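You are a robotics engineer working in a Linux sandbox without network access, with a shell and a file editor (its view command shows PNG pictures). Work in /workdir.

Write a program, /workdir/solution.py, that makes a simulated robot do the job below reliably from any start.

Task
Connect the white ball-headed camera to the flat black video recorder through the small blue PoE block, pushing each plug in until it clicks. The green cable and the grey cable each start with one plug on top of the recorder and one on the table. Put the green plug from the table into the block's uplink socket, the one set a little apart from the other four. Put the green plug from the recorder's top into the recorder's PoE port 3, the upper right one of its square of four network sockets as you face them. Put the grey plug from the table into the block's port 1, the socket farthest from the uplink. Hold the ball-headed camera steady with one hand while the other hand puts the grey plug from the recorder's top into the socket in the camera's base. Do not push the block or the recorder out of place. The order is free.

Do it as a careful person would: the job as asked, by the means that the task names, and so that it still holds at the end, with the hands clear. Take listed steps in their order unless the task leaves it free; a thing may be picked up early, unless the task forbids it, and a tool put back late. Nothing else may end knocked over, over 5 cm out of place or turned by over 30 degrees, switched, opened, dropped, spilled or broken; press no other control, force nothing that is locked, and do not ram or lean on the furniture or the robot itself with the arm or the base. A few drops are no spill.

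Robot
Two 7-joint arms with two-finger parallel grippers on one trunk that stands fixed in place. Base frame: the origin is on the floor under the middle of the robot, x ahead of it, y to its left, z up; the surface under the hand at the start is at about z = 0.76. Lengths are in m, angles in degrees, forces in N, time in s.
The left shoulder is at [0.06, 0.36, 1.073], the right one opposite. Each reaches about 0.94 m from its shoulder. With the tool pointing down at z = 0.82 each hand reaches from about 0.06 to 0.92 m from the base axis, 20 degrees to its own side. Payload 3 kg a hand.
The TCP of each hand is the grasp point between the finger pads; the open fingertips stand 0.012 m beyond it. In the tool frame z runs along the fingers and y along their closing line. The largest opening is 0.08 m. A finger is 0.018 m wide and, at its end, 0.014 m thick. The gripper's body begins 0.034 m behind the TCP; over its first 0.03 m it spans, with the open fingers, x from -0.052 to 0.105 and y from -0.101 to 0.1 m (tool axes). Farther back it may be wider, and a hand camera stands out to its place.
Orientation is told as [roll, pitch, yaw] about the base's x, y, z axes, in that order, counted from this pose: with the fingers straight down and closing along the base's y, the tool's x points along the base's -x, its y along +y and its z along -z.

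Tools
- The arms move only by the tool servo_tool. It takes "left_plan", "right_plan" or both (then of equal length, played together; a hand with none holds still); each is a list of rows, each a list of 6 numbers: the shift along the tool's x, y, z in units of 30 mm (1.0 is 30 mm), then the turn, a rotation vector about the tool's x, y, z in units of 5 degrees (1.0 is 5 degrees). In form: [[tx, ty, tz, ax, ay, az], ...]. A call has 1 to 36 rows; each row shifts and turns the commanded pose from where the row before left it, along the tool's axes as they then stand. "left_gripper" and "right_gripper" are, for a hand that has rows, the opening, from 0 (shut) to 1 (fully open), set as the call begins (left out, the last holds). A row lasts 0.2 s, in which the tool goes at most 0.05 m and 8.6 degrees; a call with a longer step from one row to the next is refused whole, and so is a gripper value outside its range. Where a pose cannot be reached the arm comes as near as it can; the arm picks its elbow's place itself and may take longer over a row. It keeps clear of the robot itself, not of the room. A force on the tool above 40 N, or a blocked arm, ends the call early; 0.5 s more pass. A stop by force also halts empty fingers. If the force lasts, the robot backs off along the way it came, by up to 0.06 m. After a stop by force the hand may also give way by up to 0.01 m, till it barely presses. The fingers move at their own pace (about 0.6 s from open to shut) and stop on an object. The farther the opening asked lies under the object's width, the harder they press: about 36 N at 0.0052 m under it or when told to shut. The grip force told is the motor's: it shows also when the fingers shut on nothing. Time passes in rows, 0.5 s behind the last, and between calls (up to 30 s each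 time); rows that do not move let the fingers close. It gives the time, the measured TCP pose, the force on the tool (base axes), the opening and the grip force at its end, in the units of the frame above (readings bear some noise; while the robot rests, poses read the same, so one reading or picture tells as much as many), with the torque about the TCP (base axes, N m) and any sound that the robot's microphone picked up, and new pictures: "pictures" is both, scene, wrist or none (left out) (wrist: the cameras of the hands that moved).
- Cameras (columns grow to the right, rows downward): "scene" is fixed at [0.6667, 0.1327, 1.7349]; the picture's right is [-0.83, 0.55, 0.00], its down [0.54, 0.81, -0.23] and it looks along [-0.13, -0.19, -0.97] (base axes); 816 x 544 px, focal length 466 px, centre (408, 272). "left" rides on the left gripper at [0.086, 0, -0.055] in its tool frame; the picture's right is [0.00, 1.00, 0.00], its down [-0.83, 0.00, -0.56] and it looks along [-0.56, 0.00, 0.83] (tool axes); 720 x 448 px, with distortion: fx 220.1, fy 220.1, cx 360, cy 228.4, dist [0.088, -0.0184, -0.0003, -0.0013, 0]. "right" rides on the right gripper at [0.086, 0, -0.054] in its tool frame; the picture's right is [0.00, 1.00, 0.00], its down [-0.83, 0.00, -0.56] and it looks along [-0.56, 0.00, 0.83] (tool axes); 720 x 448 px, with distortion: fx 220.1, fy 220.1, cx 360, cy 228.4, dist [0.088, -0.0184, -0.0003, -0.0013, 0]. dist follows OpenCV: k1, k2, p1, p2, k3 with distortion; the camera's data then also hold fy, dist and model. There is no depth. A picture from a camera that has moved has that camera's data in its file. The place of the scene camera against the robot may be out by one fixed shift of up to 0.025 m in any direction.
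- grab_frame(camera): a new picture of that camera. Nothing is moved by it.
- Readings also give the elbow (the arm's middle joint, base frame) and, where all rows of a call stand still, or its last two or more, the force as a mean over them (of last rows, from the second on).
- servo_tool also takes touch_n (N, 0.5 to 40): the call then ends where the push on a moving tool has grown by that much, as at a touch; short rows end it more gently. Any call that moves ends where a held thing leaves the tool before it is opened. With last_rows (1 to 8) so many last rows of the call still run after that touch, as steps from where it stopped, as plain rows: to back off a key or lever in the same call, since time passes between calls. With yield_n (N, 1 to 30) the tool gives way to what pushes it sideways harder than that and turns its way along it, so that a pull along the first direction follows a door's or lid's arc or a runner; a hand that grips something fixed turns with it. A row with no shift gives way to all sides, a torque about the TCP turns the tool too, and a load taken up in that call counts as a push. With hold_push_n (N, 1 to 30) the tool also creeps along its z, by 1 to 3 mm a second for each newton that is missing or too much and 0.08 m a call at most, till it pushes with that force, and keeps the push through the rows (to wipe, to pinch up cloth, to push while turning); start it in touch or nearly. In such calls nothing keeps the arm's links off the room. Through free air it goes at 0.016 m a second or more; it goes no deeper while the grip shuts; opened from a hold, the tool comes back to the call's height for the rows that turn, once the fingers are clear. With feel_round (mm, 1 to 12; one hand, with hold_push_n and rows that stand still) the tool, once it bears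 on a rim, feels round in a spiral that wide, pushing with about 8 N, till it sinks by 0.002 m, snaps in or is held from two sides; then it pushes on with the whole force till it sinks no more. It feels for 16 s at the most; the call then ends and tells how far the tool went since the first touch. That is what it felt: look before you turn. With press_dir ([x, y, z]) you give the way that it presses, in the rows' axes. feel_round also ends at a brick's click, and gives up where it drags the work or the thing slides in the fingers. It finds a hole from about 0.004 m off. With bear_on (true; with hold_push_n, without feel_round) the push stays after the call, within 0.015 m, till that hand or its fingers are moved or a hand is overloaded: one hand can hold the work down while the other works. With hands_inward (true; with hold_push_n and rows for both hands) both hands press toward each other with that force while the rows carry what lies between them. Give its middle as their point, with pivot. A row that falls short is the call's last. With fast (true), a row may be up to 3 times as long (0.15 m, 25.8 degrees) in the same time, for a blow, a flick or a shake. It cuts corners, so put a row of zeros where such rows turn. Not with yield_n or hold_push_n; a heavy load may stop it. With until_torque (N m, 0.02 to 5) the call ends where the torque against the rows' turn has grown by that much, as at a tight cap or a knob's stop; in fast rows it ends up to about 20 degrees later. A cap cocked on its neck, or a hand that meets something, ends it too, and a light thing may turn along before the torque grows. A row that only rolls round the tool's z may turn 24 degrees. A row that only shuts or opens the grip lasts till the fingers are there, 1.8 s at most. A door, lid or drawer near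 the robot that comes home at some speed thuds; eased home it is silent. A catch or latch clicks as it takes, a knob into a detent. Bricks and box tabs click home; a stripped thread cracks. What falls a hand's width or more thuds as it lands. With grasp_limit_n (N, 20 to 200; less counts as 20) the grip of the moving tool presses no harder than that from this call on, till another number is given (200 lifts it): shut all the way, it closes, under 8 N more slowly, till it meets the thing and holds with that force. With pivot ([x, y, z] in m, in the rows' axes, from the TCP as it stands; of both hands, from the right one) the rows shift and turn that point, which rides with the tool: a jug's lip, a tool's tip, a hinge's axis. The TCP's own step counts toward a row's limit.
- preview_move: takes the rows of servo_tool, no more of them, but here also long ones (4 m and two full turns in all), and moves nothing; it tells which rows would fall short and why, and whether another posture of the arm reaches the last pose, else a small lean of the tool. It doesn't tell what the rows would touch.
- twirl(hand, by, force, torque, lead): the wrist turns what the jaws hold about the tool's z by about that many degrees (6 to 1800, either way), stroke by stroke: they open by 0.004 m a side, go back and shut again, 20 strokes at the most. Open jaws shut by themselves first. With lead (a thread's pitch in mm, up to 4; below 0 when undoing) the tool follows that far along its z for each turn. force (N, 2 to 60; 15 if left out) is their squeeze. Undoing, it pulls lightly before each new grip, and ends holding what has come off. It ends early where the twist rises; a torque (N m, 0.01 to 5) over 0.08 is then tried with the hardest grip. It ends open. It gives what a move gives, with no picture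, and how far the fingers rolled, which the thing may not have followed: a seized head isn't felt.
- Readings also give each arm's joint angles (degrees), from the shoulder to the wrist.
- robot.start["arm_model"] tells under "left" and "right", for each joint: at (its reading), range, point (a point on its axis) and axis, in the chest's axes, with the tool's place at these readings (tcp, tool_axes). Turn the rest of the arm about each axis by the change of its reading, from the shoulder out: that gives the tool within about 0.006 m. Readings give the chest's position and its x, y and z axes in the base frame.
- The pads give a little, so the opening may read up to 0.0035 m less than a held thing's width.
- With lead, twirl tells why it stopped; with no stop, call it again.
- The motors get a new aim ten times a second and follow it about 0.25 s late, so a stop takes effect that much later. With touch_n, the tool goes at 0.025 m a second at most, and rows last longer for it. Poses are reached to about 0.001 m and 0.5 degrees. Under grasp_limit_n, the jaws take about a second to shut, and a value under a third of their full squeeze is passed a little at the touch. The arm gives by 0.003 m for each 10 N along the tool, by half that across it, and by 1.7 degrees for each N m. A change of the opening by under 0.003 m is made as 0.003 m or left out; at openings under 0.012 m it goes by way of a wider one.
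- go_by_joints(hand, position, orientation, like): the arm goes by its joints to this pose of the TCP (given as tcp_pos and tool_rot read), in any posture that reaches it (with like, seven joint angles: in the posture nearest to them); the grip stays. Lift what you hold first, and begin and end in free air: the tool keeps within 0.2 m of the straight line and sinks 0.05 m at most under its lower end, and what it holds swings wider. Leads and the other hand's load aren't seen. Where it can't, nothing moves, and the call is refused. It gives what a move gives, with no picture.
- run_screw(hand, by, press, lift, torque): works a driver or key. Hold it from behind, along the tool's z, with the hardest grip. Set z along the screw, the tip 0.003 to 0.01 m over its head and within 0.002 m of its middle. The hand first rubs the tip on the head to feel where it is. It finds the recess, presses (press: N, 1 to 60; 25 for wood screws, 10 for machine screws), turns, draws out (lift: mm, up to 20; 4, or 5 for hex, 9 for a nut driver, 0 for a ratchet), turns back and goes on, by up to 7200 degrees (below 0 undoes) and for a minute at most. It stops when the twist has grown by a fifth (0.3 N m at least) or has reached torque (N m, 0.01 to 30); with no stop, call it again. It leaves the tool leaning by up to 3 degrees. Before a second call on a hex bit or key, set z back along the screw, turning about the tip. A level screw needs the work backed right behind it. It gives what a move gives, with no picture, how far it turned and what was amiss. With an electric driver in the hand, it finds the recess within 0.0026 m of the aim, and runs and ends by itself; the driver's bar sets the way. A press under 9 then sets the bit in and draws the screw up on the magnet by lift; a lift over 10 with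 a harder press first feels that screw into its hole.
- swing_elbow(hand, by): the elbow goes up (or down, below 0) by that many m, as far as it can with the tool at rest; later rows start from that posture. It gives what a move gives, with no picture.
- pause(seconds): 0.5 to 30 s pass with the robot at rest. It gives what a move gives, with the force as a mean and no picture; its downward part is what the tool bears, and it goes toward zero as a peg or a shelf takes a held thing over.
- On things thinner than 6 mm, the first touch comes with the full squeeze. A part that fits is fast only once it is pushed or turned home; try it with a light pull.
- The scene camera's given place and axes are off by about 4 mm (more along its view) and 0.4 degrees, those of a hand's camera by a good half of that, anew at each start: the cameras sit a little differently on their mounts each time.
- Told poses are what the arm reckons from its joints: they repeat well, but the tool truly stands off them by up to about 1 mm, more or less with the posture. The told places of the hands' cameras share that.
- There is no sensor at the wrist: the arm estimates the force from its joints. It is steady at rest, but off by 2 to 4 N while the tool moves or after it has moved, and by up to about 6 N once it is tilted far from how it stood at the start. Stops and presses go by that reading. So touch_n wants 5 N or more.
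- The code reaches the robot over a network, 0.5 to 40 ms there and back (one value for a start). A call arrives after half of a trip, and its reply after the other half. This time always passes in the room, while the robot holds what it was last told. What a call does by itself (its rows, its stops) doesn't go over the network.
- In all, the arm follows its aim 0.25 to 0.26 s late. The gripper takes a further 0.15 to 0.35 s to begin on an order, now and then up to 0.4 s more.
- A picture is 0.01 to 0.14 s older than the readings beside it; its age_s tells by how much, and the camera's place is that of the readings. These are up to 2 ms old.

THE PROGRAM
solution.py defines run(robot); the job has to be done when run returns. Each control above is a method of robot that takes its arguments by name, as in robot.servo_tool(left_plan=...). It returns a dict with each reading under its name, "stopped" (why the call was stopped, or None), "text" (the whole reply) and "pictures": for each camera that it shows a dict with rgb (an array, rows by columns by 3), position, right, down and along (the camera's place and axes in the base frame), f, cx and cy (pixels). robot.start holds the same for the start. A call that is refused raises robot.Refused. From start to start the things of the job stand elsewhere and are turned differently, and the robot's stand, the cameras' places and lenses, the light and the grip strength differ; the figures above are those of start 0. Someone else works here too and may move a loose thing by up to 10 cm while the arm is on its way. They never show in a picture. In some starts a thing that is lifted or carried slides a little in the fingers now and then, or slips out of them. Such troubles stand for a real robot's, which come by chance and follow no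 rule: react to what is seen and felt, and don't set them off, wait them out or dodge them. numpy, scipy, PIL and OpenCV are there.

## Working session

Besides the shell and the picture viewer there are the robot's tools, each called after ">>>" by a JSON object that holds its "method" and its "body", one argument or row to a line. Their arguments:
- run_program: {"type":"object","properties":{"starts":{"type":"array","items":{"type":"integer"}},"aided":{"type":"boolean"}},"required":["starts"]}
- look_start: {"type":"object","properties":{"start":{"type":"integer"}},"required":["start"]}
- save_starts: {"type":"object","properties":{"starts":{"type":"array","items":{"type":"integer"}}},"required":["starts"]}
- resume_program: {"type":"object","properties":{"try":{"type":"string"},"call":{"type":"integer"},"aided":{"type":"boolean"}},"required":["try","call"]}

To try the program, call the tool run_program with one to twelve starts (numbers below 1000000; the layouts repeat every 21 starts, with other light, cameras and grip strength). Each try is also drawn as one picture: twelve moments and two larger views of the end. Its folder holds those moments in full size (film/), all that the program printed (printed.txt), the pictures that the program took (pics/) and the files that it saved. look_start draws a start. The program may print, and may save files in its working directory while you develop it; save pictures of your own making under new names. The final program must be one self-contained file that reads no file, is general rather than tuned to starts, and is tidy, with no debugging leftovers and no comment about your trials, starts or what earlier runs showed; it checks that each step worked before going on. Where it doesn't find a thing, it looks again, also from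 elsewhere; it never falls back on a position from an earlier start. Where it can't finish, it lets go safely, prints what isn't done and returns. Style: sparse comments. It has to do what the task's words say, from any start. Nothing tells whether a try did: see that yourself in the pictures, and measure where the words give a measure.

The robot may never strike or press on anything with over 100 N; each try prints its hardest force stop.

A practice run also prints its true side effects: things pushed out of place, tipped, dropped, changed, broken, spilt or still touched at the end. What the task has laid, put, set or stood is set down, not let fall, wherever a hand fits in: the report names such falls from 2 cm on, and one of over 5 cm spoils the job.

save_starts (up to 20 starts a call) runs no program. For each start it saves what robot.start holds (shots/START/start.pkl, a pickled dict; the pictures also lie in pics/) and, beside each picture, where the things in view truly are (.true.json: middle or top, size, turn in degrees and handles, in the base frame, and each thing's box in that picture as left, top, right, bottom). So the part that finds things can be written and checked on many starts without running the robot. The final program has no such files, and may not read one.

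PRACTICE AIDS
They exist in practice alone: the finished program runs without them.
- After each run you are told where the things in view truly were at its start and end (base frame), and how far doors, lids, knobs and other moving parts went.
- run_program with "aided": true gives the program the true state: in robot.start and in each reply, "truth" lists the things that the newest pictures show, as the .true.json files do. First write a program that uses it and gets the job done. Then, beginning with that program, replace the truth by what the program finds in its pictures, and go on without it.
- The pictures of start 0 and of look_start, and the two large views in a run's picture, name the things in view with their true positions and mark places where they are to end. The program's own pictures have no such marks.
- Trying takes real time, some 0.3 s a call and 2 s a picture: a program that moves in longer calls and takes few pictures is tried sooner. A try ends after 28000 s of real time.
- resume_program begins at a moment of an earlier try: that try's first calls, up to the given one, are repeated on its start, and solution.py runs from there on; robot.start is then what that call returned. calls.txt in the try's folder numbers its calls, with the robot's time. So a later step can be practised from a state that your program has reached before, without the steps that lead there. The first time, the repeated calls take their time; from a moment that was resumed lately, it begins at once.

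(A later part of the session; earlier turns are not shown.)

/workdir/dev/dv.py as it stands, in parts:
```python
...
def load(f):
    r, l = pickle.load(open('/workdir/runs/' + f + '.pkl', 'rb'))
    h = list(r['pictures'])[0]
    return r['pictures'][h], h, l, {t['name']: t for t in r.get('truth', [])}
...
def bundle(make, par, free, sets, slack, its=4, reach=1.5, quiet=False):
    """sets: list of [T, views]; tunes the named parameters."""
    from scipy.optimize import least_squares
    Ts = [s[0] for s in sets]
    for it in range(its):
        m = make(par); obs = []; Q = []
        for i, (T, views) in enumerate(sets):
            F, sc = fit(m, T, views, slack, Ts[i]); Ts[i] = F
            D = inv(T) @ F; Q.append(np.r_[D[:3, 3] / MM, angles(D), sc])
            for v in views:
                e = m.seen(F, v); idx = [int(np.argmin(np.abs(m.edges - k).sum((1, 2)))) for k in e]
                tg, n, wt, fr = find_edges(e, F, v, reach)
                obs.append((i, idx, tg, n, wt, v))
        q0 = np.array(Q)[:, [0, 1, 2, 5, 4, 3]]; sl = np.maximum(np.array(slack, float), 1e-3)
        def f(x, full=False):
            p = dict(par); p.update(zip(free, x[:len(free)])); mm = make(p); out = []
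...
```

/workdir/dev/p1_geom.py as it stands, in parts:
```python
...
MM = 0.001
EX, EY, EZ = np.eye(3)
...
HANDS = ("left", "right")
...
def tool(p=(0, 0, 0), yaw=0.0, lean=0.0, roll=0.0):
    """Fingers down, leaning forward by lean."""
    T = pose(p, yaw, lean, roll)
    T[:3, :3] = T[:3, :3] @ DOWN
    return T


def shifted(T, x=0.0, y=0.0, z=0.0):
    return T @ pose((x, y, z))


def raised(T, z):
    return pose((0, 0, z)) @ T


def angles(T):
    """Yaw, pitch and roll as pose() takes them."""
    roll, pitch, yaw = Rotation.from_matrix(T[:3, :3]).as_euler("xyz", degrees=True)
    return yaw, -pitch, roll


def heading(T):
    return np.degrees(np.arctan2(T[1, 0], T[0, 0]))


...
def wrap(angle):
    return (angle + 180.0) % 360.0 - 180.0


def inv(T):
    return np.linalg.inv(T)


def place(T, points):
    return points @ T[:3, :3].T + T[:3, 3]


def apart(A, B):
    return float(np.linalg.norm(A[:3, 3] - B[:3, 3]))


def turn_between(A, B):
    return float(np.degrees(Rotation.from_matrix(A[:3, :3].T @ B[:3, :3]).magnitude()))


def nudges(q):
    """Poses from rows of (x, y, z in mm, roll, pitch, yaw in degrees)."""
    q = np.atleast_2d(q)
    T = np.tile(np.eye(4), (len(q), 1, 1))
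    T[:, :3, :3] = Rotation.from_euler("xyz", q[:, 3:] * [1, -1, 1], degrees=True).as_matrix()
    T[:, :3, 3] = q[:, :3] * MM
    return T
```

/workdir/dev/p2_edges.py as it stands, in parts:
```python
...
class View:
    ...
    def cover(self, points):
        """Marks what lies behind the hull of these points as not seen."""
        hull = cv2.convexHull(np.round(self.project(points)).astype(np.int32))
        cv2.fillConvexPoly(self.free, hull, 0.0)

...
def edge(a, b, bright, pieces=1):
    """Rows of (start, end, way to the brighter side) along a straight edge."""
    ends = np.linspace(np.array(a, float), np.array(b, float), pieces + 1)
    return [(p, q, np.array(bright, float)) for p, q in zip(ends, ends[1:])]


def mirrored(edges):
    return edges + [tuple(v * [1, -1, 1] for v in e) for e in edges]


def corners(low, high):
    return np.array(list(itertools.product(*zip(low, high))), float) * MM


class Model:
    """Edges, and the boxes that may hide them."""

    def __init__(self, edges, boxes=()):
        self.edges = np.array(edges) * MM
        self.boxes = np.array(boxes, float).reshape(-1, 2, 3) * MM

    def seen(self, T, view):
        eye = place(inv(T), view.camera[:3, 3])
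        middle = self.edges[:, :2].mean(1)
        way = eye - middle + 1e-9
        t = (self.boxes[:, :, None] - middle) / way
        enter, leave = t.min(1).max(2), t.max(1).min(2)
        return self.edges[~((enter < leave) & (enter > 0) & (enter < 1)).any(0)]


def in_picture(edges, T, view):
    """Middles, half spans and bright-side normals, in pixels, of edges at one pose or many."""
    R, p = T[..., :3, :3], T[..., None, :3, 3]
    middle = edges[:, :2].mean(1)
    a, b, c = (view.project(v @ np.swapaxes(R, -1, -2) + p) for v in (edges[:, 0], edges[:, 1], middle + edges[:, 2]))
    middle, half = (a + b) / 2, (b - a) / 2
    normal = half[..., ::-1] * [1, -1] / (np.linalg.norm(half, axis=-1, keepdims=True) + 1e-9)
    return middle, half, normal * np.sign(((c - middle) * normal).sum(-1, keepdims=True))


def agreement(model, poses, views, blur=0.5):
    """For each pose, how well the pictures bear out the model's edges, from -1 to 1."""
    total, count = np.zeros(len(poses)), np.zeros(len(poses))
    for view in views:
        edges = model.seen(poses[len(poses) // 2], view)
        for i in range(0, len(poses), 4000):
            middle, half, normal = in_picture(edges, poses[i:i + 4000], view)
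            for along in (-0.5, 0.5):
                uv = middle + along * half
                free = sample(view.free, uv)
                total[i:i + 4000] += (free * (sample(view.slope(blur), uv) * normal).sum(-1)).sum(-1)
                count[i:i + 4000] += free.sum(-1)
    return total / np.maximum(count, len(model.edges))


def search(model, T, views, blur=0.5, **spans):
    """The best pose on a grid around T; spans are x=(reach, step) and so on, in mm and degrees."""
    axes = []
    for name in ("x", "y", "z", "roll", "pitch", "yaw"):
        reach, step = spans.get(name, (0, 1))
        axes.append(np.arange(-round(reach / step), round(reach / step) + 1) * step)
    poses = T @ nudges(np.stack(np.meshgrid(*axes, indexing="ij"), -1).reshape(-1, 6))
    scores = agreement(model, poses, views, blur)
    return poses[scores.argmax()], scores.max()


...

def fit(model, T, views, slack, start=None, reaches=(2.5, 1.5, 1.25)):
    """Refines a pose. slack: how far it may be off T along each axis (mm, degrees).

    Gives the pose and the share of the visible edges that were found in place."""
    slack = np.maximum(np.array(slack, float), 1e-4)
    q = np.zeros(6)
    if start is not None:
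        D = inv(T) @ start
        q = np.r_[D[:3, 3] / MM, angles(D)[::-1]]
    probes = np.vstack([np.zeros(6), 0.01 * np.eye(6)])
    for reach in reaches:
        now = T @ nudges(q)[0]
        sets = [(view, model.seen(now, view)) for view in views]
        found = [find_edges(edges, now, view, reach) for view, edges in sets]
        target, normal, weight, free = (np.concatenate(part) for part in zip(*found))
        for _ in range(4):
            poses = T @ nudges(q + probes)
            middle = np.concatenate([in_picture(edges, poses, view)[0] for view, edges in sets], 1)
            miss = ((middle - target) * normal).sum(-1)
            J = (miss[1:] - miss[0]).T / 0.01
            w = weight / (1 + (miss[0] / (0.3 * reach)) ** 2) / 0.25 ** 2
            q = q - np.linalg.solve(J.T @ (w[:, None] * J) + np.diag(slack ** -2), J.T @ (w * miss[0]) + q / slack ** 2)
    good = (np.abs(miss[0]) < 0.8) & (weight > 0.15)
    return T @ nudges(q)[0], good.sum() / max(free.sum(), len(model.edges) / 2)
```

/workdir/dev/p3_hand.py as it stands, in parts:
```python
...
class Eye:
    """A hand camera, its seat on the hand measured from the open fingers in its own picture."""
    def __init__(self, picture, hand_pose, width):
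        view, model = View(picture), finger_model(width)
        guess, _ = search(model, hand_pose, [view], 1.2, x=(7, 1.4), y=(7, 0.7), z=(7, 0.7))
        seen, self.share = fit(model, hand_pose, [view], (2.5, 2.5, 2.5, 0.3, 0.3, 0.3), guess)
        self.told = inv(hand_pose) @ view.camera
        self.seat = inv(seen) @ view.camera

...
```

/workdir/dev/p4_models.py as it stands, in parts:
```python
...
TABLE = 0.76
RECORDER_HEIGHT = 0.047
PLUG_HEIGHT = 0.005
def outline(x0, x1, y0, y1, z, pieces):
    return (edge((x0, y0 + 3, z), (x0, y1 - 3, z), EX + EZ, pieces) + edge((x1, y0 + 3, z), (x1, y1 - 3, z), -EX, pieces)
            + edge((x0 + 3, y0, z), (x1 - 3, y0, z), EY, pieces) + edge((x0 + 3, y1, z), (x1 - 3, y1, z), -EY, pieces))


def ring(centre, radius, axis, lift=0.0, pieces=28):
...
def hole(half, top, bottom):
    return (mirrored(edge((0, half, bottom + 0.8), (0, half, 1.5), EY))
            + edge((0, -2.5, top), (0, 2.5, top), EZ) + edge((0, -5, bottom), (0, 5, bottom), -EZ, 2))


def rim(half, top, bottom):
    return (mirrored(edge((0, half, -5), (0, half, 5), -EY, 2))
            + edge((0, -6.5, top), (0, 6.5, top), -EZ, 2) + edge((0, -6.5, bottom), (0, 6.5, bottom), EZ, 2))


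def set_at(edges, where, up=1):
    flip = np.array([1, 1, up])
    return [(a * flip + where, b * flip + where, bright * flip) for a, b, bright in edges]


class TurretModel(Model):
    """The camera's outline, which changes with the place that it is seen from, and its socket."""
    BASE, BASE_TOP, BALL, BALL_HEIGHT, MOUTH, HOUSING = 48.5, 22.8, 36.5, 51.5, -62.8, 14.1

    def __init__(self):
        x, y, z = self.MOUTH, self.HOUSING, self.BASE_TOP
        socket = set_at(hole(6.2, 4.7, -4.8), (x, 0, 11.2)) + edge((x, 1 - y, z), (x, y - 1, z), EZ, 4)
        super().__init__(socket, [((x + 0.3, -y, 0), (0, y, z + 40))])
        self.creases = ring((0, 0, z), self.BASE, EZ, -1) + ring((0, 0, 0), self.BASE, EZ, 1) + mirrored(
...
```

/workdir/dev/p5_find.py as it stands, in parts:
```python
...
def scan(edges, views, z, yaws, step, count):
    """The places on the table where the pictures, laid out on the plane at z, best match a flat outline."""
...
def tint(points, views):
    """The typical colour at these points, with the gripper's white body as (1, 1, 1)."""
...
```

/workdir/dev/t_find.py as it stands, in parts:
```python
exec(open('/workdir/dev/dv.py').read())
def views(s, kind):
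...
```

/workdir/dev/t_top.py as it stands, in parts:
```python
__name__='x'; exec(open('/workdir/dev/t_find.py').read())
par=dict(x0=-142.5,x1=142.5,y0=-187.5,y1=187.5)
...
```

```bash
cd /workdir && python3 - <<'EOF'
s=open('dev/p1_geom.py').read()
a=s.index('def nudges(q):')
s=s[:a]+'''def nudges(q, pivot=(0, 0, 0)):
    """Poses from rows of (x, y, z in mm, roll, pitch, yaw in degrees), turning about pivot (mm)."""
    q = np.atleast_2d(q)
    T = np.tile(np.eye(4), (len(q), 1, 1))
    T[:, :3, :3] = Rotation.from_euler("xyz", q[:, 3:] * [1, -1, 1], degrees=True).as_matrix()
    T[:, :3, 3] = (q[:, :3] + pivot - T[:, :3, :3] @ pivot) * MM
    return T


'''
s=s.replace('''def angles(T):''','''def at_least(T, z):
    return raised(T, max(z - T[2, 3], 0.0))


def angles(T):''')
open('dev/p1_geom.py','w').write(s)
s=open('dev/p2_edges.py').read()
s=s.replace("def search(model, T, views, blur=0.5, **spans):","def search(model, T, views, blur=0.5, pivot=(0, 0, 0), **spans):")
s=s.replace("-1).reshape(-1, 6))\n    scores","-1).reshape(-1, 6), pivot)\n    scores")
s=s.replace("def fit(model, T, views, slack, start=None, reaches=(2.5, 1.5, 1.25)):","def fit(model, T, views, slack, pivot=(0, 0, 0), reaches=(2.5, 1.5, 1.25)):")
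s=s.replace('''    if start is not None:
        D = inv(T) @ start
        q = np.r_[D[:3, 3] / MM, angles(D)[::-1]]
''','')
s=s.replace("nudges(q)[0]","nudges(q, pivot)[0]").replace("nudges(q + probes)","nudges(q + probes, pivot)")
a=s.index('class Model:'); b=s.index('def in_picture')
s=s[:a]+'''class Model:
    """Edges that are taken to be in sight."""

    def __init__(self, edges):
        self.edges = np.array(edges) * MM
        self.size = len(edges)

    def seen(self, T, view):
        return self.edges


class Solid(Model):
    """A bright thing of which the outline counts: the creases that a line of sight passes by."""
    margin, depth = 0.3, 40.0

    def holds(self, x, y, z):
        raise NotImplementedError

    def creases(self, eye):
        return self.edges / MM

    def seen(self, T, view):
        eye = place(inv(T), view.camera[:3, 3]) / MM
        edges = self.creases(eye)
        beside = edges[:, :2].mean(1) - self.margin * edges[:, 2]
        rays = (eye - beside) / np.linalg.norm(eye - beside, axis=1, keepdims=True)
        points = beside[:, None] + np.linspace(-self.depth, self.depth, 160)[:, None] * rays[:, None]
        return edges[~self.holds(*np.moveaxis(points, -1, 0)).any(1)] * MM


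'''+s[b:]
s=s.replace("np.maximum(count, len(model.edges))","np.maximum(count, model.size)").replace("len(model.edges) / 2","model.size / 2")
open('dev/p2_edges.py','w').write(s)
s=open('dev/p3_hand.py').read()
s=s.replace("seen, self.share = fit(model, hand_pose, [view], (2.5, 2.5, 2.5, 0.3, 0.3, 0.3), guess)","seen, self.share = fit(model, guess, [view], (2.5, 2.5, 2.5, 0.3, 0.3, 0.3))")
open('dev/p3_hand.py','w').write(s)
s=open('dev/dv.py').read()
s=s.replace("F, sc = fit(m, T, views, slack, Ts[i]); Ts[i] = F","F, sc = fit(m, Ts[i], views, slack); Ts[i] = F")
open('dev/dv.py','w').write(s)

s=open('dev/p4_models.py').read()
a=s.index('class TurretModel')
s=s[:a]+'''class TurretShape(Solid):
    BASE, BASE_TOP, BALL, BALL_HEIGHT, MOUTH, HOUSING = 48.5, 22.8, 36.5, 51.5, -62.8, 14.1
    margin, depth = 1.2, 110.0

    def __init__(self):
        x, y, z = self.MOUTH, self.HOUSING, self.BASE_TOP
        super().__init__(ring((0, 0, z), self.BASE, EZ, -1) + ring((0, 0, 0), self.BASE, EZ, 1) + mirrored(
            edge((x, y, z), (-47, y, z), -EY - EZ, 2) + edge((x, y, 0), (-47, y, 0), EZ - EY, 2)
            + edge((x, y, 1), (x, y, z - 1), EX - EY, 3)
            + edge((x, 0, z), (x, y - 1, z), EX - EZ, 2) + edge((x, 0, 0), (x, y - 1, 0), EX + EZ, 2)))
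        self.size = 24

    def holds(self, x, y, z):
        base = (np.hypot(x, y) < self.BASE) | (x > self.MOUTH) & (x < 0) & (abs(y) < self.HOUSING)
        ball = x ** 2 + y ** 2 + (z - self.BALL_HEIGHT) ** 2 < self.BALL ** 2
        lens = (x + 18) ** 2 + y ** 2 + (z - self.BALL_HEIGHT - 6) ** 2 < 27 ** 2
        return base & (z > 0) & (z < self.BASE_TOP) | ball | lens

    def creases(self, eye):
        way = eye - self.BALL_HEIGHT * EZ
        near = self.BALL ** 2 / (way @ way)
        ball = ring(self.BALL_HEIGHT * EZ + near * way, self.BALL * np.sqrt(1 - near), way, 0, 20)
        return np.concatenate([self.edges / MM, ball])


class TurretFront(TurretShape):
    """The outline together with the socket."""

    def __init__(self):
        super().__init__()
        x, y, z = self.MOUTH, self.HOUSING, self.BASE_TOP
        self.marks = np.array(set_at(HOLE, TURRET_SOCKET) * 2 + edge((x, 1 - y, z), (x, y - 1, z), EZ, 4)) * MM

    def seen(self, T, view):
        return np.concatenate([super().seen(T, view), self.marks])


class PlugFront(Solid):
    """The nose and latch of a plug as they show between the fingers."""

    def __init__(self):
        def top(x, y):
            return x, y, self.latch(x)
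        super().__init__(mirrored(
            edge((10, 5.8, 2.7), (22, 5.8, 2.7), -EY - EZ, 2) + edge((22.5, 3.7, 2.7), (22.5, 5.4, 2.7), -EX - EZ)
            + edge(top(22.5, 0), top(22.5, 2.7), -EX - EZ) + edge(top(13, 3.05), top(22, 3.05), -EY - EZ)
            + edge((22.5, 3.05, 3), top(22.5, 3.05), -EX - EY)
            + edge(top(4.5, 0), top(4.5, 1.4), EX - EZ) + edge(top(12.5, 2), top(12.5, 3), EX - EZ)
            + edge((12.5, 3.05, 4), top(12.5, 3.05), EX - EY) + edge((4.5, 1.6, 6), top(4.5, 1.6), EX - EY)
            + edge((2, 3.8, 5), (2, 6, 5), -EX - EZ)))
        self.size = 8

    @staticmethod
    def latch(x):
        return 4.3 + 0.16 * (22.5 - x)

    def holds(self, x, y, z):
        y = abs(y)
        latch = (z < self.latch(x)) & ((x > 12.5) & (y < 3.05) | (x > 4.5) & (y < 1.6))
        return (x > -11) & (x < 22.5) & (z > -5) & ((x < 2) & (y < 6.7) & (z < 5) | (y < 5.8) & (z < 2.7) | latch)


HOLE = hole(6.2, 4.7, -4.8)
NOSE = 22.5
PLUG = Model(mirrored(
    edge((6, 5.8, 2.7), (21, 5.8, 2.7), -EY, 3) + edge((-9, 6.75, 3.5), (1, 6.75, 3.5), -EY, 2)
    + edge((-12, 5.5, 1), (-22, 3.9, 0), -EY, 2) + edge((-24, 2.75, 0), (-30, 2.75, 0), -EY)
    + edge((NOSE, 3.7, 2.7), (NOSE, 5.4, 2.7), -EX - EZ) + edge((NOSE, 0, 4.3), (NOSE, 2.6, 4.3), -EX - EZ)))
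PLUG_FRONT = PlugFront()

UPLINK, BLOCK_PORT_1 = (-40, -43, 14.4), (-40, 47, 14.4)
BLOCK_TOP = outline(-40, 39, -63, 63, 30, 8)
BLOCK_FACE = Model(edge((-40, -60, 30), (-40, 60, 30), EZ, 8) + [
    e for y in (-43, -13, 7, 27, 47) for e in set_at(rim(8.15, 6.85, -6.85) + HOLE, (-40, y, 14.4))])

RECORDER_PORT_3 = (-143, 129, 31.2)
RECORDER_TOP = outline(-142.5, 142.5, -187.5, 187.5, 47, 20)
RECORDER_FACE = Model(set_at(
    [e for y in (0, 17) for z, up in ((0, 1), (-13.8, -1)) for e in set_at(HOLE, (0, y, z), up)]
    + edge((0, 25.2, -19), (0, 25.2, 5), -EY, 3) + edge((0, -8.2, -19), (0, -8.2, 5), EY, 3)
    + edge((0, -7, -20.4), (0, 24, -20.4), EZ, 3) + edge((0, -7, 6.6), (0, 24, 6.6), -EZ, 3)
    + edge((0.5, -70, 15.8), (0.5, 55, 15.8), EZ, 8), RECORDER_PORT_3))

TURRET_SOCKET = (TurretShape.MOUTH, 0, 11.2)


'''
open('dev/p4_models.py','w').write(s)
EOF
cat >> dev/p5_find.py <<'EOF'
def patch(x, y, z):
    return np.array(list(itertools.product(np.linspace(-x, x, 5), np.linspace(-y, y, 5), [z]))) * MM


class Device:
    """A thing with sockets. Its pose has the origin on the table under its middle."""
    turns = (0,)
    pose = None

    def socket(self, where):
        return self.pose @ pose(np.array(where) * MM)

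    def find(self, views):
        """Looks over the whole table."""
        span = (3 * self.step / MM, 0.6 * self.step / MM)
        guesses = [raised(T, -self.height) for T in scan(self.top, views, TABLE + self.height, self.yaws, self.step, 8)]
        guesses = [T for T in guesses if self.looks_right(tint(place(T, self.patch), views))]
        guesses = [search(self.body, T @ pose(yaw=turn), views, 1.0, x=span, y=span) for T in guesses for turn in self.turns]
        best, found = self.least, None
        for guess, _ in sorted(guesses, key=lambda g: -g[1])[:3]:
            guess, _ = search(self.body, guess, views, 0.8, x=(3, 1), y=(3, 1), yaw=(5, 1))
            T, _ = fit(self.body, guess, views, (4, 4, 1, 0, 0, 3))
            score = agreement(self.body, T[None], views, 1.0)[0]
            if score > best:
                best, found = score, T
        log("find", self.name, show(found), round(best, 2))  #DEV
        if found is not None:
            self.pose = found
        return found is not None

    def track(self, views, where, reach, turn):
        """Measures the pose anew from close pictures, if the socket is within reach (mm) of where it was."""
        step = max(reach / 8, 0.5)
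        guess, _ = search(self.face, self.pose, views, 0.5 + step / 2, where,
                          x=(reach, 2 * step), y=(reach, step), z=(min(reach, 4) / 2, step), yaw=(turn, 2))
        T, share = fit(self.face, guess, views, (2, 2, 1, 0.15, 0.15, 1.5), where)
        log("track", self.name, show(T @ pose(np.array(where) * MM)), round(share, 2), len(views))  #DEV
        if share > 0.5:
            self.pose = T
        return share > 0.5


class Block(Device):
    name, height, step, least, yaws = "PoE block", 0.03, 0.003, 0.5, np.arange(-90, 90, 4)
    top, body, face, patch = BLOCK_TOP, Model(BLOCK_TOP), BLOCK_FACE, patch(30, 50, 30)

    @staticmethod
    def looks_right(c):
        return c[2] > 1.22 * c[0]


class Recorder(Device):
    name, height, step, least, yaws = "recorder", RECORDER_HEIGHT, 0.005, 0.36, np.arange(-90, 90, 2)
    top, body, face, patch = RECORDER_TOP, Model(RECORDER_TOP), RECORDER_FACE, patch(120, 160, 47)

    @staticmethod
    def looks_right(c):
        return 0.7 * c.max() < c.min() and c.max() < 0.75 and c[2] < 1.1 * c[1]

    def under(self, T, margin=0.0):
        x, y, _ = place(inv(self.pose), T[:3, 3])
        return abs(x) < 0.1425 + margin and abs(y) < 0.1875 + margin


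class Turret(Device):
    name, height, step, least, yaws, turns = "camera", 0.015, 0.003, 0.6, [0], range(0, 360, 12)
    top, body, face, patch = ring((0, 0, 0), TurretShape.BASE, EZ), TurretShape(), TurretFront(), patch(20, 20, 40)

    @staticmethod
    def looks_right(c):
        return c.min() > 0.5


def plug_colour(T, views):
    boot = np.array([(x, y, 4) for x in (-9, -6, -3) for y in (-4, 4)] + [(-14, 0, 3), (-18, 0, 3)]) * MM
    c = tint(place(T, boot), views)
    if c[1] > 1.15 * max(c[0], c[2]):
        return "green"
    return "grey" if c.min() > max(0.72 * c.max(), 0.3) else None


def fit_plug(guess, views, reach, turn):
    """The plug's pose and colour; no colour if no plug lies there."""
    guess, _ = search(PLUG, guess, views, 0.8, x=(reach, 1), y=(reach, 1), yaw=(turn, 2.5))
    T, _ = fit(PLUG, guess, views, (2, 2, 0.5, 0, 0, 4))
    score = agreement(PLUG, T[None], views)[0]
    return T, score, plug_colour(T, views) if score > 0.5 else None


def find_plugs(views, recorder):
    """Pose, score and colour of the plugs on the table and on the recorder."""
    found = []
    for z in (TABLE + PLUG_HEIGHT, TABLE + RECORDER_HEIGHT + PLUG_HEIGHT):
        on_top = z > TABLE + RECORDER_HEIGHT
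        for guess in scan(PLUG.edges / MM, views, z + 0.003, np.arange(0, 360, 10), 0.0016, 24):
            if recorder.under(guess) == on_top:
                found.append(fit_plug(raised(guess, -0.003), views, 3, 7.5))
    found = [plug for plug in found if plug[2]]
    for T, score, colour in found: log("plug", colour, show(T), round(score, 2))  #DEV
    return found


EOF
cat > dev/p6_arm.py <<'EOF'
# ---------------------------------------------------------------- the arms

class Trouble(Exception):
    """A step did not work."""


class Rig:
    """The robot and its latest readings."""

    def __init__(self, robot):
        self.robot, self.reading, self.clicks = robot, robot.start, 0

    def servo(self, **arguments):
        try:
            self.reading = self.robot.servo_tool(**arguments)
        except self.robot.Refused as refusal:
            raise Trouble(f"a move was refused: {refusal}")
        self.clicks += "snap" in str(self.reading.get("heard", ""))
        return not self.reading["stopped"]


class Arm:
    FLANGE, WRIST_OFFSET, REACH = 0.207, 0.088, 0.712
    GRIP_POINT = (-4, 0, 0)

    def __init__(self, rig, hand):
        self.rig, self.hand = rig, hand
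        self.side = 1 if hand == "left" else -1
        self.shoulder = np.add(rig.reading["chest position"], rig.reading["arm_model"][hand]["point"][0])
        self.eye = Eye(rig.reading["pictures"][hand], self.at(), self.width())
        self.aim = self.at()
        self.held = None

    def at(self):
        roll, pitch, yaw = self.rig.reading[self.hand + "_tool_rot"]
        return tool(self.rig.reading[self.hand + "_tcp_pos"], yaw, -pitch, roll)

    def width(self):
        return self.rig.reading[self.hand + "_width"]

    def force(self):
        return np.array(self.rig.reading[self.hand + "_force"])

    def reaches(self, T):
        way = place(T, -self.FLANGE * EZ) - self.shoulder
        along = way @ T[:3, 2]
        return np.hypot(along, np.sqrt(way @ way - along ** 2) - self.WRIST_OFFSET) < self.REACH

    def stance(self, T):
        """Place, yaw, lean and roll, with the yaw counted the way round that the wrist can turn."""
        yaw, lean, roll = angles(T @ tool())
        middle = -60 * self.side
        return np.r_[T[:3, 3], middle + wrap(yaw - middle), lean, roll]

    def rows(self, start, goal, pace):
        a, b = self.stance(start), self.stance(goal)
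        count = int(1.6 * max(apart(start, goal) / pace, np.linalg.norm((b - a)[3:]) / 8)) + 1
        eased = (1 - np.cos(np.linspace(0, np.pi, count + 1))) / 2
        poses = [tool(v[:3], *v[3:]) for v in a + eased[:, None] * (b - a)]
        steps = [inv(A) @ B for A, B in zip(poses, poses[1:])]
        return [np.r_[S[:3, 3] / 0.03, Rotation.from_matrix(S[:3, :3]).as_rotvec(degrees=True) / 5].tolist() for S in steps]

    def go(self, *goals, pace=0.045, grip=None, rest=0, **options):
        """Moves through the poses and tells whether the hand arrived."""
        path = (self.aim,) + goals
        rows = [row for A, B in zip(path, path[1:]) for row in self.rows(A, B, pace)] + [[0.0] * 6] * rest
        if grip is not None:
            options[self.hand + "_gripper"] = grip
        ran = all(self.rig.servo(**{self.hand + "_plan": rows[i:i + 36]}, **options) for i in range(0, len(rows), 36))
        arrived = ran and apart(self.at(), path[-1]) < 0.004 and turn_between(self.at(), path[-1]) < 3
        log("go", self.hand, self.rig.reading["t"], self.stance(path[-1]) * [1e3, 1e3, 1e3, 1, 1, 1], "err", (self.at() - path[-1])[:3, 3] / MM, "F", self.force(), self.width(), self.rig.reading["stopped"] or "", self.rig.reading.get("heard", ""), "" if arrived else "SHORT")  #DEV
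        self.aim = path[-1] if arrived else self.at()
        if self.held is not None and self.width() < 0.009:
            self.held = None
            raise Trouble("the plug slipped out of the fingers")
        return arrived

    def move(self, *goals, **options):
        if not self.go(*goals, **options):
            raise Trouble(f"the {self.hand} hand was stopped on its way")

    def travel(self, goal, height, **options):
        self.move(at_least(self.aim, height), at_least(goal, height), goal, **options)

    def fingers(self, opening):
        self.go(grip=opening, rest=4)

    def park(self):
        self.travel(tool((0.45, 0.42 * self.side, 1.0)), 0.95)

    def holding(self, plug):
        """The hand's pose that puts the held plug at this pose."""
        return plug @ inv(self.held)

    def look(self):
        picture = self.rig.robot.grab_frame(camera=self.hand)
        dump(self, picture)  #DEV
        return self.eye.view(picture["pictures"][self.hand], self.width())

    def look_at_plug(self, view):
        """Measures how the plug sits in the fingers, and hides it and its cable in the view."""
        before = view.hand @ self.held
        guesses = [search(PLUG_FRONT, before @ nudges((0, 0, 0, 0, pitch, 0), self.GRIP_POINT)[0], [view], 0.5,
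                          self.GRIP_POINT, y=(0.5, 0.5), z=(1, 0.5), pitch=(2, 0.5)) for pitch in range(-20, 41, 4)]
        guess, score = max(guesses, key=lambda g: g[1] - 0.004 * turn_between(g[0], before))
        kept = agreement(PLUG_FRONT, before[None], [view])[0]
        T, share = fit(PLUG_FRONT, guess if score > kept + 0.2 else before, [view], (0.3, 0.4, 0.4, 0, 2, 0.3), self.GRIP_POINT, (1.5, 1.25))
        if share > 0.6:
            self.held = inv(view.hand) @ T
        log("held", show(inv(before) @ T), "nose", place(inv(before) @ T, NOSE * MM * EX) / MM - NOSE * EX, round(kept, 2), round(score, 2), round(share, 2))  #DEV
        view.cover(place(view.hand @ self.held, corners((-30, -6.5, -5), (4, 6.5, 5.5))))
        view.cover(place(view.hand @ self.held, corners((0, -6.3, -4), (NOSE, 6.3, 3.3))))
        view.cover(place(view.hand @ self.held, corners((4, -3.6, 0), (NOSE, 3.6, 5))))
        view.cover(place(view.hand @ self.held, corners((4, -2.2, 0), (6, 2.2, 7.8))))
        return share > 0.6


EOF
cat > dev/p7_task.py <<'EOF'
# ---------------------------------------------------------------- the job

SEATED = 13.0
RIDE_HEIGHT = -0.6
SURVEYS = ((0.62, 0.21, 1.0), (0.70, 0.12, 0.98), (0.55, 0.32, 1.0), (0.72, 0.33, 0.95))


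def grip_on_boot(lean):
    """The hand's pose in the plug's frame: fingertips just off the table and clear of the socket."""
    s, c = np.sin(np.radians(lean)), np.cos(np.radians(lean))
    return tool(np.array([4.5 - 12 * s - 9 * c, 0, -3.2 + 12 * c + 9 * s]) * MM, 0, lean)


def before(socket, gap, y=0.0, z=0.0):
    """The pose of a plug whose nose is gap mm short of the socket's mouth."""
    return shifted(socket, -(gap + NOSE) * MM, y * MM, (z + RIDE_HEIGHT) * MM)


class Link:
    """One plug and the socket that it belongs in."""

    def __init__(self, words, colour, on_recorder, device, where):
        self.words, self.colour, self.on_recorder, self.device, self.where = words, colour, on_recorder, device, where
        self.plug, self.done = None, False

    def socket(self):
        return self.device.socket(self.where)


class Job:
    def __init__(self, robot):
        self.rig = Rig(robot)
        self.left, self.right = self.arms = [Arm(self.rig, hand) for hand in HANDS]
        self.block, self.recorder, self.turret = self.devices = Block(), Recorder(), Turret()
        self.links = [
            Link("the green plug from the table in the block's uplink", "green", False, self.block, UPLINK),
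            Link("the grey plug from the table in the block's port 1", "grey", False, self.block, BLOCK_PORT_1),
            Link("the green plug from the recorder in its port 3", "green", True, self.recorder, RECORDER_PORT_3),
            Link("the grey plug from the recorder in the camera", "grey", True, self.turret, TURRET_SOCKET)]

    def other(self, arm):
        return self.left if arm is self.right else self.right

    def survey(self, links):
        """Finds the devices and the plugs of these links from above, from further places if need be."""
        for x, y, z in SURVEYS:
            for arm in self.arms:
                arm.travel(tool((x, y * arm.side, z), 0, -8), 0.95, grip=1, rest=2)
            views = [arm.look() for arm in self.arms]
            found = {device: device.find(views) for device in self.devices}
            if self.recorder.pose is None or self.turret.pose is None:
                continue
            plugs = find_plugs(views, self.recorder)
            if all([self.match(link, plugs) and found[link.device] for link in links]):
                return
        raise Trouble("not everything was found")

    def match(self, link, plugs):
        plugs = [(score, T) for T, score, colour in plugs if colour == link.colour]
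        if link.plug is None:
            plugs = [(score, T) for score, T in plugs if self.recorder.under(T) == link.on_recorder]
        else:
            plugs = [(score, T) for score, T in plugs if apart(T, link.plug) < 0.2]
        if plugs:
            link.plug = max(plugs, key=lambda plug: plug[0])[1]
        return bool(plugs)

    def choose(self, link):
        """The hand and the least lean with which both the plug and its socket are in reach."""
        socket = link.socket()
        if link.device is self.turret:
            arms, least = [self.left if -160 < heading(socket) < -40 else self.right], 20
        else:
            arms, least = sorted(self.arms, key=lambda arm: np.linalg.norm(socket[:3, 3] - arm.shoulder)), 14
        for arm, lean in itertools.product(arms, range(least, 33)):
            if all(arm.reaches(T @ grip_on_boot(lean)) for T in (link.plug, before(socket, -SEATED - 2), before(socket, 25))):
                return arm, lean
        raise Trouble("no hand reaches both the plug and its socket")

    def pick(self, arm, link, lean):
        grip = grip_on_boot(lean)
        arm.travel(raised(link.plug @ grip, 0.05), 0.9, grip=0.5, rest=2)
        view = arm.look()
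        plug, score, colour = fit_plug(link.plug, [view], 12, 25)
        log("pick", show(plug), round(score, 2), colour)  #DEV
        if colour != link.colour:
            raise Trouble("the plug is no longer where it was")
        link.plug = plug
        arm.move(raised(plug @ grip, 0.014), pace=0.02, grip=0.4)
        arm.move(plug @ grip, pace=0.005, touch_n=12, rest=1)
        arm.fingers(0)
        if not 0.0105 < arm.width() < 0.0145:
            raise Trouble("the fingers did not close on the plug's boot")
        arm.held = inv(grip)
        arm.look_at_plug(arm.look())

    def carry(self, arm, link):
        goal = before(link.socket(), 30, 0, 25)
        start, height = arm.aim @ arm.held, goal[2, 3]
        for t in np.linspace(0, 1, 12):
            here = pose(start[:3, 3] * (1 - t) + goal[:3, 3] * t)
            if self.recorder.under(here, 0.02):
                height = max(height, TABLE + RECORDER_HEIGHT + 0.025)
            if apart(here, raised(self.turret.pose, 0.03)) < 0.15 and t < 0.7:
                height = max(height, TABLE + 0.085)
        arm.move(*map(arm.holding, (at_least(start, height), at_least(goal, height), goal)), pace=0.025)

    def hold_turret(self, arm):
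        def grip():
            return shifted(self.turret.pose @ tool((0, 0, TurretShape.BALL_HEIGHT * MM), 180, 10), z=-0.007)
        arm.travel(self.beside_turret(arm, grip()), 0.95, grip=1)
        arm.move(raised(grip(), 0.1), raised(grip(), 0.06), rest=2)
        view = arm.look()
        guess, _ = search(self.turret.body, self.turret.pose, [view], 1.0, x=(12, 1.5), y=(12, 1.5))
        T, share = fit(self.turret.body, guess, [view], (3, 3, 0.5, 0, 0, 1))
        log("hold", show(T), round(share, 2))  #DEV
        if share < 0.45:
            raise Trouble("the camera is no longer where it was")
        self.turret.pose = T
        arm.move(raised(grip(), 0.04), pace=0.02)
        arm.move(grip(), pace=0.008, touch_n=12, rest=1)
        arm.fingers(0)
        if not 0.064 < arm.width() < 0.076:
            raise Trouble("the fingers did not close on the camera's ball")

    def beside_turret(self, arm, T):
        return pose(0.22 * arm.side * EY + 0.03 * self.turret.pose[:3, 0]) @ at_least(T, 0.93)

    def let_go_turret(self, arm):
        arm.fingers(1)
        arm.go(shifted(arm.aim, z=-0.06), pace=0.02)
        arm.go(at_least(arm.aim, 0.93), self.beside_turret(arm, arm.aim))

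    def inspect(self, arm, link):
        """Measures the socket from both sides of the held plug."""
        views = []
        for y in (-30, 30):
            arm.move(arm.holding(before(link.socket(), 25, y, 25)), pace=0.02, rest=2)
            views.append(arm.look())
            arm.look_at_plug(views[-1])
        if not link.device.track(views, link.where, 14, 8):
            raise Trouble(f"the {link.device.name} is no longer where it was")
        return views

    def line_up(self, arm, link, views):
        for gap in (14, 7, 3, 3, 3):
            goal = arm.holding(before(link.socket(), gap))
            arm.move(goal, pace=0.008, rest=2)
            view = arm.look()
            arm.look_at_plug(view)
            views.append(view)
            link.device.track(views, link.where, 2, 0)
            off = place(inv(before(link.socket(), gap)) @ view.hand @ arm.held, NOSE * MM * EX) / MM - NOSE * EX
            log("off", gap, off)  #DEV
            if gap == 3 and np.abs(off[1:]).max() < 0.3:
                break

    def push_home(self, arm, link):
        clicks, socket = self.rig.clicks, link.socket()
        arm.go(arm.holding(before(socket, -3)), pace=0.002, rest=1, touch_n=10)
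        view = arm.look()
        arm.look_at_plug(view)
        link.device.track([view], link.where, 5, 4)
        log("moved", show(inv(socket) @ link.socket()))  #DEV
        if place(inv(socket), link.socket()[:3, 3])[0] > 1.8 * MM:
            return False
        for depth in (7, 10, 12, 13, 14, 15, 16, 17):
            arm.go(arm.holding(before(socket, -depth)), pace=0.002, touch_n=15)
            if self.rig.clicks > clicks:
                log("click", depth)  #DEV
                arm.look()  #DEV
                return True
        return False

    def connect(self, link):
        arm, lean = self.choose(link)
        helper = self.other(arm)
        log("connect", link.words, arm.hand, lean)  #DEV
        helper.park()
        self.pick(arm, link, lean)
        self.carry(arm, link)
        if link.device is self.turret:
            self.hold_turret(helper)
        for _ in range(3):
            self.line_up(arm, link, self.inspect(arm, link))
            link.done = self.push_home(arm, link)
            if link.done:
                break
            arm.move(shifted(arm.aim @ arm.held, -0.025) @ inv(arm.held), pace=0.008)
        arm.held = None
        arm.fingers(0.3)
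        if link.device is self.turret:
            self.let_go_turret(helper)
        arm.go(raised(arm.aim, 0.05), pace=0.02)

    def run(self):
        self.survey(self.links)
        for link in self.links:
            self.connect(link)
        for arm in self.arms:
            arm.park()
        for link in self.links:
            print("Done:" if link.done else "NOT done:", link.words)


def run(robot):
    Job(robot).run()
EOF
cat > dev/devlog.py <<'EOF'
import json as _json
np.set_printoptions(suppress=True, precision=2, linewidth=250)
_LOG = []
def show(T):
    return None if T is None else np.r_[T[:3, 3] / MM, angles(T)]
def log(*a):
    line = " ".join(" ".join(str(v).split()) for v in a)
    if globals().get('QUIET'): return
    if globals().get('OFFLINE'): print(line); return
    with open("log.txt", "a") as f: f.write(line + "\n")
_N = [0]
def dump(arm, picture):
    import pickle
    _N[0] += 1
    p = picture["pictures"][arm.hand]
    T = {t["name"]: t for t in picture.get("truth", [])}
    cv2.imwrite(f"v{_N[0]:03d}.png", p["rgb"][:, :, ::-1])
    pickle.dump(({k: v for k, v in p.items() if k != "rgb"}, arm.hand, arm.width(), arm.held, arm.eye.told, arm.eye.seat, T), open(f"v{_N[0]:03d}.pkl", "wb"))
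    c = arm.at()[:3, 3]
    near = [(n.replace("network ", "").replace("turret ", ""), [round(1000 * x) for x in t["centre"]], round(t["yaw"] + 90), t["tilt"]) for n, t in T.items()
            if "yaw" in t and n.endswith(("plug", "port")) and np.linalg.norm(np.array(t["centre"]) - c) < 0.085]
    log("PIC", _N[0], arm.hand, near or "")


EOF
cat > dev/build.py <<'EOF'
import glob, sys
parts = [open(f).read() for f in sorted(glob.glob('/workdir/dev/p[0-9]_*.py'))]
if 'final' in sys.argv:
    text = ''.join(l for l in ''.join(parts).splitlines(True) if not l.rstrip().endswith('#DEV'))
else:
    extra = [open('/workdir/dev/' + a).read() for a in sys.argv[1:]]
    text = parts[0] + open('/workdir/dev/devlog.py').read() + ''.join(parts[1:]) + '\n\n'.join([''] + extra)
compile(text, 'solution.py', 'exec')
open('/workdir/solution.py', 'w').write(text)
print(len(text.splitlines()), 'lines')
EOF
cat >> dev/dv.py <<'EOF'
OFFLINE = True
exec(open('/workdir/dev/devlog.py').read())
def rv(run, n):
    """view n of a dev run: view, held, truth"""
    d = glob.glob(f'/workdir/runs/{run}*')[0]
    p, hand, w, held, told, seat, T = pickle.load(open(f'{d}/v{n:03d}.pkl', 'rb'))
    p['rgb'] = cv2.imread(f'{d}/v{n:03d}.png')[:, :, ::-1]
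    e = Eye.__new__(Eye); e.told, e.seat = told, seat
    return e.view(p, w), held, T
EOF
sed -i 's/^TURRET = TurretModel.*//' dev/p4_models.py
cat > dev/t_find2.py <<'EOF'
__name__='x'; exec(open('/workdir/dev/t_find.py').read())
for s, kind in [(s, 'survey') for s in (0, 1, 4, 8, 9,17)]:
    vs, T = views(s, kind); t0 = time.time()
    D=Block(),Recorder(),Turret()
    for d in D: d.find(vs)
    find_plugs(vs,D[1]); print(s,time.time()-t0)
EOF
python3 dev/t_find2.py && python3 dev/build.py
```

```text
find PoE block [877.87 201.6 757.11 0.21 0. 0. ] 0.84
find recorder [ 807.84 -323.37 759.64 35. 0. -0. ] 0.63
find camera [626.88 -21.29 759.48 5.19 0. 0. ] 0.81
plug grey [690.57 240.03 763.82 -0.31 -0. -0. ] 0.79
plug green [720.94 129.73 763.55 0.43 -0. 0. ] 0.84
plug grey [498.56 480.87 765.01 -84.04 -0. 0. ] 0.74
plug green [ 763.93 -530.73 764.92 -50.57 -0. -0. ] 0.69
plug grey [751.65 553.9 765.03 90.21 0. 0. ] 0.53
plug green [ 726.19 -481.45 764.97 -9.78 -0. 0. ] 0.7
plug green [ 681.74 -414.47 764.98 -139.08 0. 0. ] 0.67
plug grey [ 577.09 -284.6 764.98 40.24 0. 0. ] 0.6
plug grey [ 550.5 -301.92 764.98 -148.85 -0. 0. ] 0.58
plug grey [707.38 509.98 764.98 -89.78 -0. -0. ] 0.56
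plug grey [589.73 -95.88 764.88 91.34 0. 0. ] 0.52
plug grey [707.33 527.09 764.97 96.52 -0. -0. ] 0.55
plug grey [541.09 571.58 764.94 -0.34 0. 0. ] 0.52
plug grey [ 529.74 493.97 765. -178.91 -0. 0. ] 0.56
plug grey [ 670.2 -230.96 811.97 0.62 -0. -0. ] 0.84
plug green [ 692.42 -357.32 812.04 33.8 0. -0. ] 0.82
plug green [ 876.48 -217.95 812.18 63.73 -0. 0. ] 0.6
plug green [ 729.1 -429.84 812.01 -145.68 0. -0. ] 0.67
0 6.128308534622192
find PoE block [870.27 201.06 760.8 -0.28 -0. 0. ] 0.85
find recorder [ 806.07 -321.77 759.65 34.88 0. 0. ] 0.59
find camera [592.16 -20.86 760.97 174.48 0. 0. ] 0.82
plug grey [687.66 238.6 766.12 -0.7 -0. 0. ] 0.84
plug green [717.33 129.63 766.03 -0.63 -0. 0. ] 0.85
plug grey [575.98 542.02 764.86 -87.49 0. -0. ] 0.64
plug grey [498.04 480.33 764.99 -85.42 0. -0. ] 0.69
plug grey [748.92 536.25 765. -90.08 -0. -0. ] 0.56
plug green [ 760.64 -525.02 765.01 -52.01 -0. 0. ] 0.66
plug green [ 723.99 -476.97 764.98 -9.45 -0. 0. ] 0.69
plug grey [604.04 555.92 765.03 96.93 -0. -0. ] 0.59
plug green [ 680.14 -411.06 765.03 -139.65 0. 0. ] 0.69
plug grey [705.8 507.27 765.06 -92.64 -0. -0. ] 0.53
plug grey [ 673.5 -173.36 764.95 93.14 0. 0. ] 0.57
plug grey [775.16 547.94 765.01 90.29 0. -0. ] 0.58
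plug grey [694.3 491.15 764.96 -0.17 -0. -0. ] 0.58
plug grey [540.84 574.33 764.96 -1.74 0. 0. ] 0.53
plug green [ 690.39 -354.54 812.02 33.65 0. -0. ] 0.83
plug grey [ 668.22 -229.01 811.92 -0.33 -0. -0. ] 0.76
plug green [ 727.18 -425.38 812.01 -145.99 0. -0. ] 0.62
1 5.979598045349121
find PoE block [973.84 252.98 759.77 -0.03 0. -0. ] 0.84
find recorder [ 908.26 -271.82 759.66 34.9 0. -0. ] 0.61
find camera [719.67 20.39 760.19 0.41 -0. 0. ] 0.86
plug green [820.53 180.53 765.08 -0.18 -0. 0. ] 0.83
plug grey [789.85 290.15 764.91 -2.02 -0. 0. ] 0.82
plug grey [597.19 530.97 764.97 -82.55 -0. -0. ] 0.67
plug grey [ 801.88 -608.96 765.08 179.24 0. 0. ] 0.6
plug grey [ 822.32 -609.82 764.88 3.16 -0. -0. ] 0.71
plug grey [1012.8 244.28 765.07 -97.04 0. -0. ] 0.6
plug grey [736.51 286.29 766.18 3.69 -0. -0. ] 0.53
plug grey [651.97 176.31 764.92 -80.13 0. 0. ] 0.54
plug green [1051.7 -154.76 764.99 60.96 -0. 0. ] 0.73
plug grey [ 545.03 597.62 765. -179.44 0. -0. ] 0.53
plug green [748.87 116.24 764.92 -87.75 -0. -0. ] 0.57
plug grey [ 768.91 -179.8 812.01 -0.69 -0. -0. ] 0.79
plug green [ 792.2 -305.18 811.96 33.68 0. 0. ] 0.8
4 5.381878614425659
find PoE block [873.03 202.9 759.51 0.05 0. 0. ] 0.87
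find recorder [ 807.58 -322.1 759.05 35.02 0. -0. ] 0.68
find camera [626.88 -18.93 760.37 -73. -0. -0. ] 0.87
plug green [719.32 130.67 764.76 -0.25 -0. 0. ] 0.85
plug grey [688.82 240.58 765.03 -0.31 -0. 0. ] 0.83
plug green [ 762.81 -525.52 764.95 -53.64 0. -0. ] 0.72
plug grey [749. 556.71 764.92 89.91 -0. 0. ] 0.55
plug grey [496.17 482.64 765.03 -84.44 0. -0. ] 0.68
plug green [ 725.03 -478.1 764.94 -9.55 0. 0. ] 0.69
plug grey [ 546.11 -299.28 764.99 -151.41 0. 0. ] 0.57
plug green [ 683.36 -410.05 765.04 -142.39 0. 0. ] 0.71
plug grey [705.07 511.38 764.98 -88.13 -0. -0. ] 0.55
plug grey [704.43 529.4 764.97 94.17 -0. 0. ] 0.54
plug grey [575.87 178.29 764.31 57.29 -0. -0. ] 0.58
plug grey [538.03 570.09 764.94 -1.47 0. 0. ] 0.51
plug grey [ 579.55 -274.41 764.98 44.86 -0. -0. ] 0.52
plug grey [ 669.07 -229.96 811.94 0.58 -0. -0. ] 0.84
plug green [ 690.91 -355.64 812.04 33.56 0. -0. ] 0.83
plug green [ 727.56 -427.27 811.96 -146.12 0. -0. ] 0.67
plug green [ 875.22 -211.7 812.38 65.36 -0. 0. ] 0.64
8 5.638250112533569
find PoE block [921.18 251.42 760.03 -0.17 -0. 0. ] 0.61
find recorder [ 858.6 -273.65 757.77 35.04 0. -0. ] 0.54
find camera [669.27 17.96 758.72 0.39 0. 0. ] 0.84
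plug grey [547.51 529.38 764.99 -82.37 -0. -0. ] 0.67
plug grey [740.08 288.52 763.8 -1.93 0. -0. ] 0.62
plug green [771.46 178.94 763.22 2.69 0. -0. ] 0.77
plug green [ 735.57 -362.4 764.95 -132.39 0. 0. ] 0.65
plug green [ 993.8 -146.41 764.94 73.18 -0. 0. ] 0.69
plug grey [614.22 244.88 765.5 59.73 -0. 0. ] 0.57
plug green [ 746.73 -407.05 764.98 143.57 -0. 0. ] 0.6
plug green [ 779.22 -420.09 764.89 -9.15 -0. -0. ] 0.63
plug grey [651.48 278.27 765.22 35.86 0. -0. ] 0.55
plug grey [ 519.23 -194.79 764.97 171.15 -0. -0. ] 0.51
plug grey [641.14 614.65 765.12 -90.14 -0. -0. ] 0.52
plug grey [601.23 217.41 765.25 78.17 -0. 0. ] 0.53
plug grey [751.2 548.46 765. -2.5 0. -0. ] 0.56
plug green [ 741.98 -308.19 812.02 34.54 0. -0. ] 0.8
plug grey [ 718.75 -182.31 811.98 -0.24 -0. 0. ] 0.74
9 6.053832769393921
find PoE block [874.17 251.32 759.57 -0.08 0. -0. ] 0.86
find recorder [ 807.93 -273.03 759.99 34.8 0. -0. ] 0.5
find camera [619.61 19.32 760.49 -0.05 0. -0. ] 0.89
plug grey [690.07 289.02 764.49 -1.52 0. 0. ] 0.84
plug green [720.1 179.43 765.02 0.01 -0. 0. ] 0.86
plug grey [498.55 529.22 764.98 -84.94 -0. 0. ] 0.79
plug green [ 762.34 -473.51 764.96 -54.8 0. -0. ] 0.68
plug grey [ 704.38 -611.51 765.09 179.11 0. 0. ] 0.6
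plug grey [ 724.59 -614.49 765.01 -4.51 0. -0. ] 0.65
plug green [ 720.78 -417.41 764.85 -9.42 -0. 0. ] 0.52
plug grey [804.51 -29.6 765.02 59.58 0. 0. ] 0.66
plug grey [539.15 548.81 764.95 -0.89 0. -0. ] 0.57
plug green [ 932.32 -100.88 764.94 -54.65 -0. -0. ] 0.68
plug grey [695.81 548.5 764.95 -0.48 -0. -0. ] 0.57
plug grey [ 634.46 288.99 765. -178.53 0. 0. ] 0.56
plug grey [ 668.8 -180.46 812.32 -0.42 -0. -0. ] 0.76
plug green [ 691.36 -306.51 811.95 34.19 0. 0. ] 0.84
17 6.055364608764648
922 lines
```

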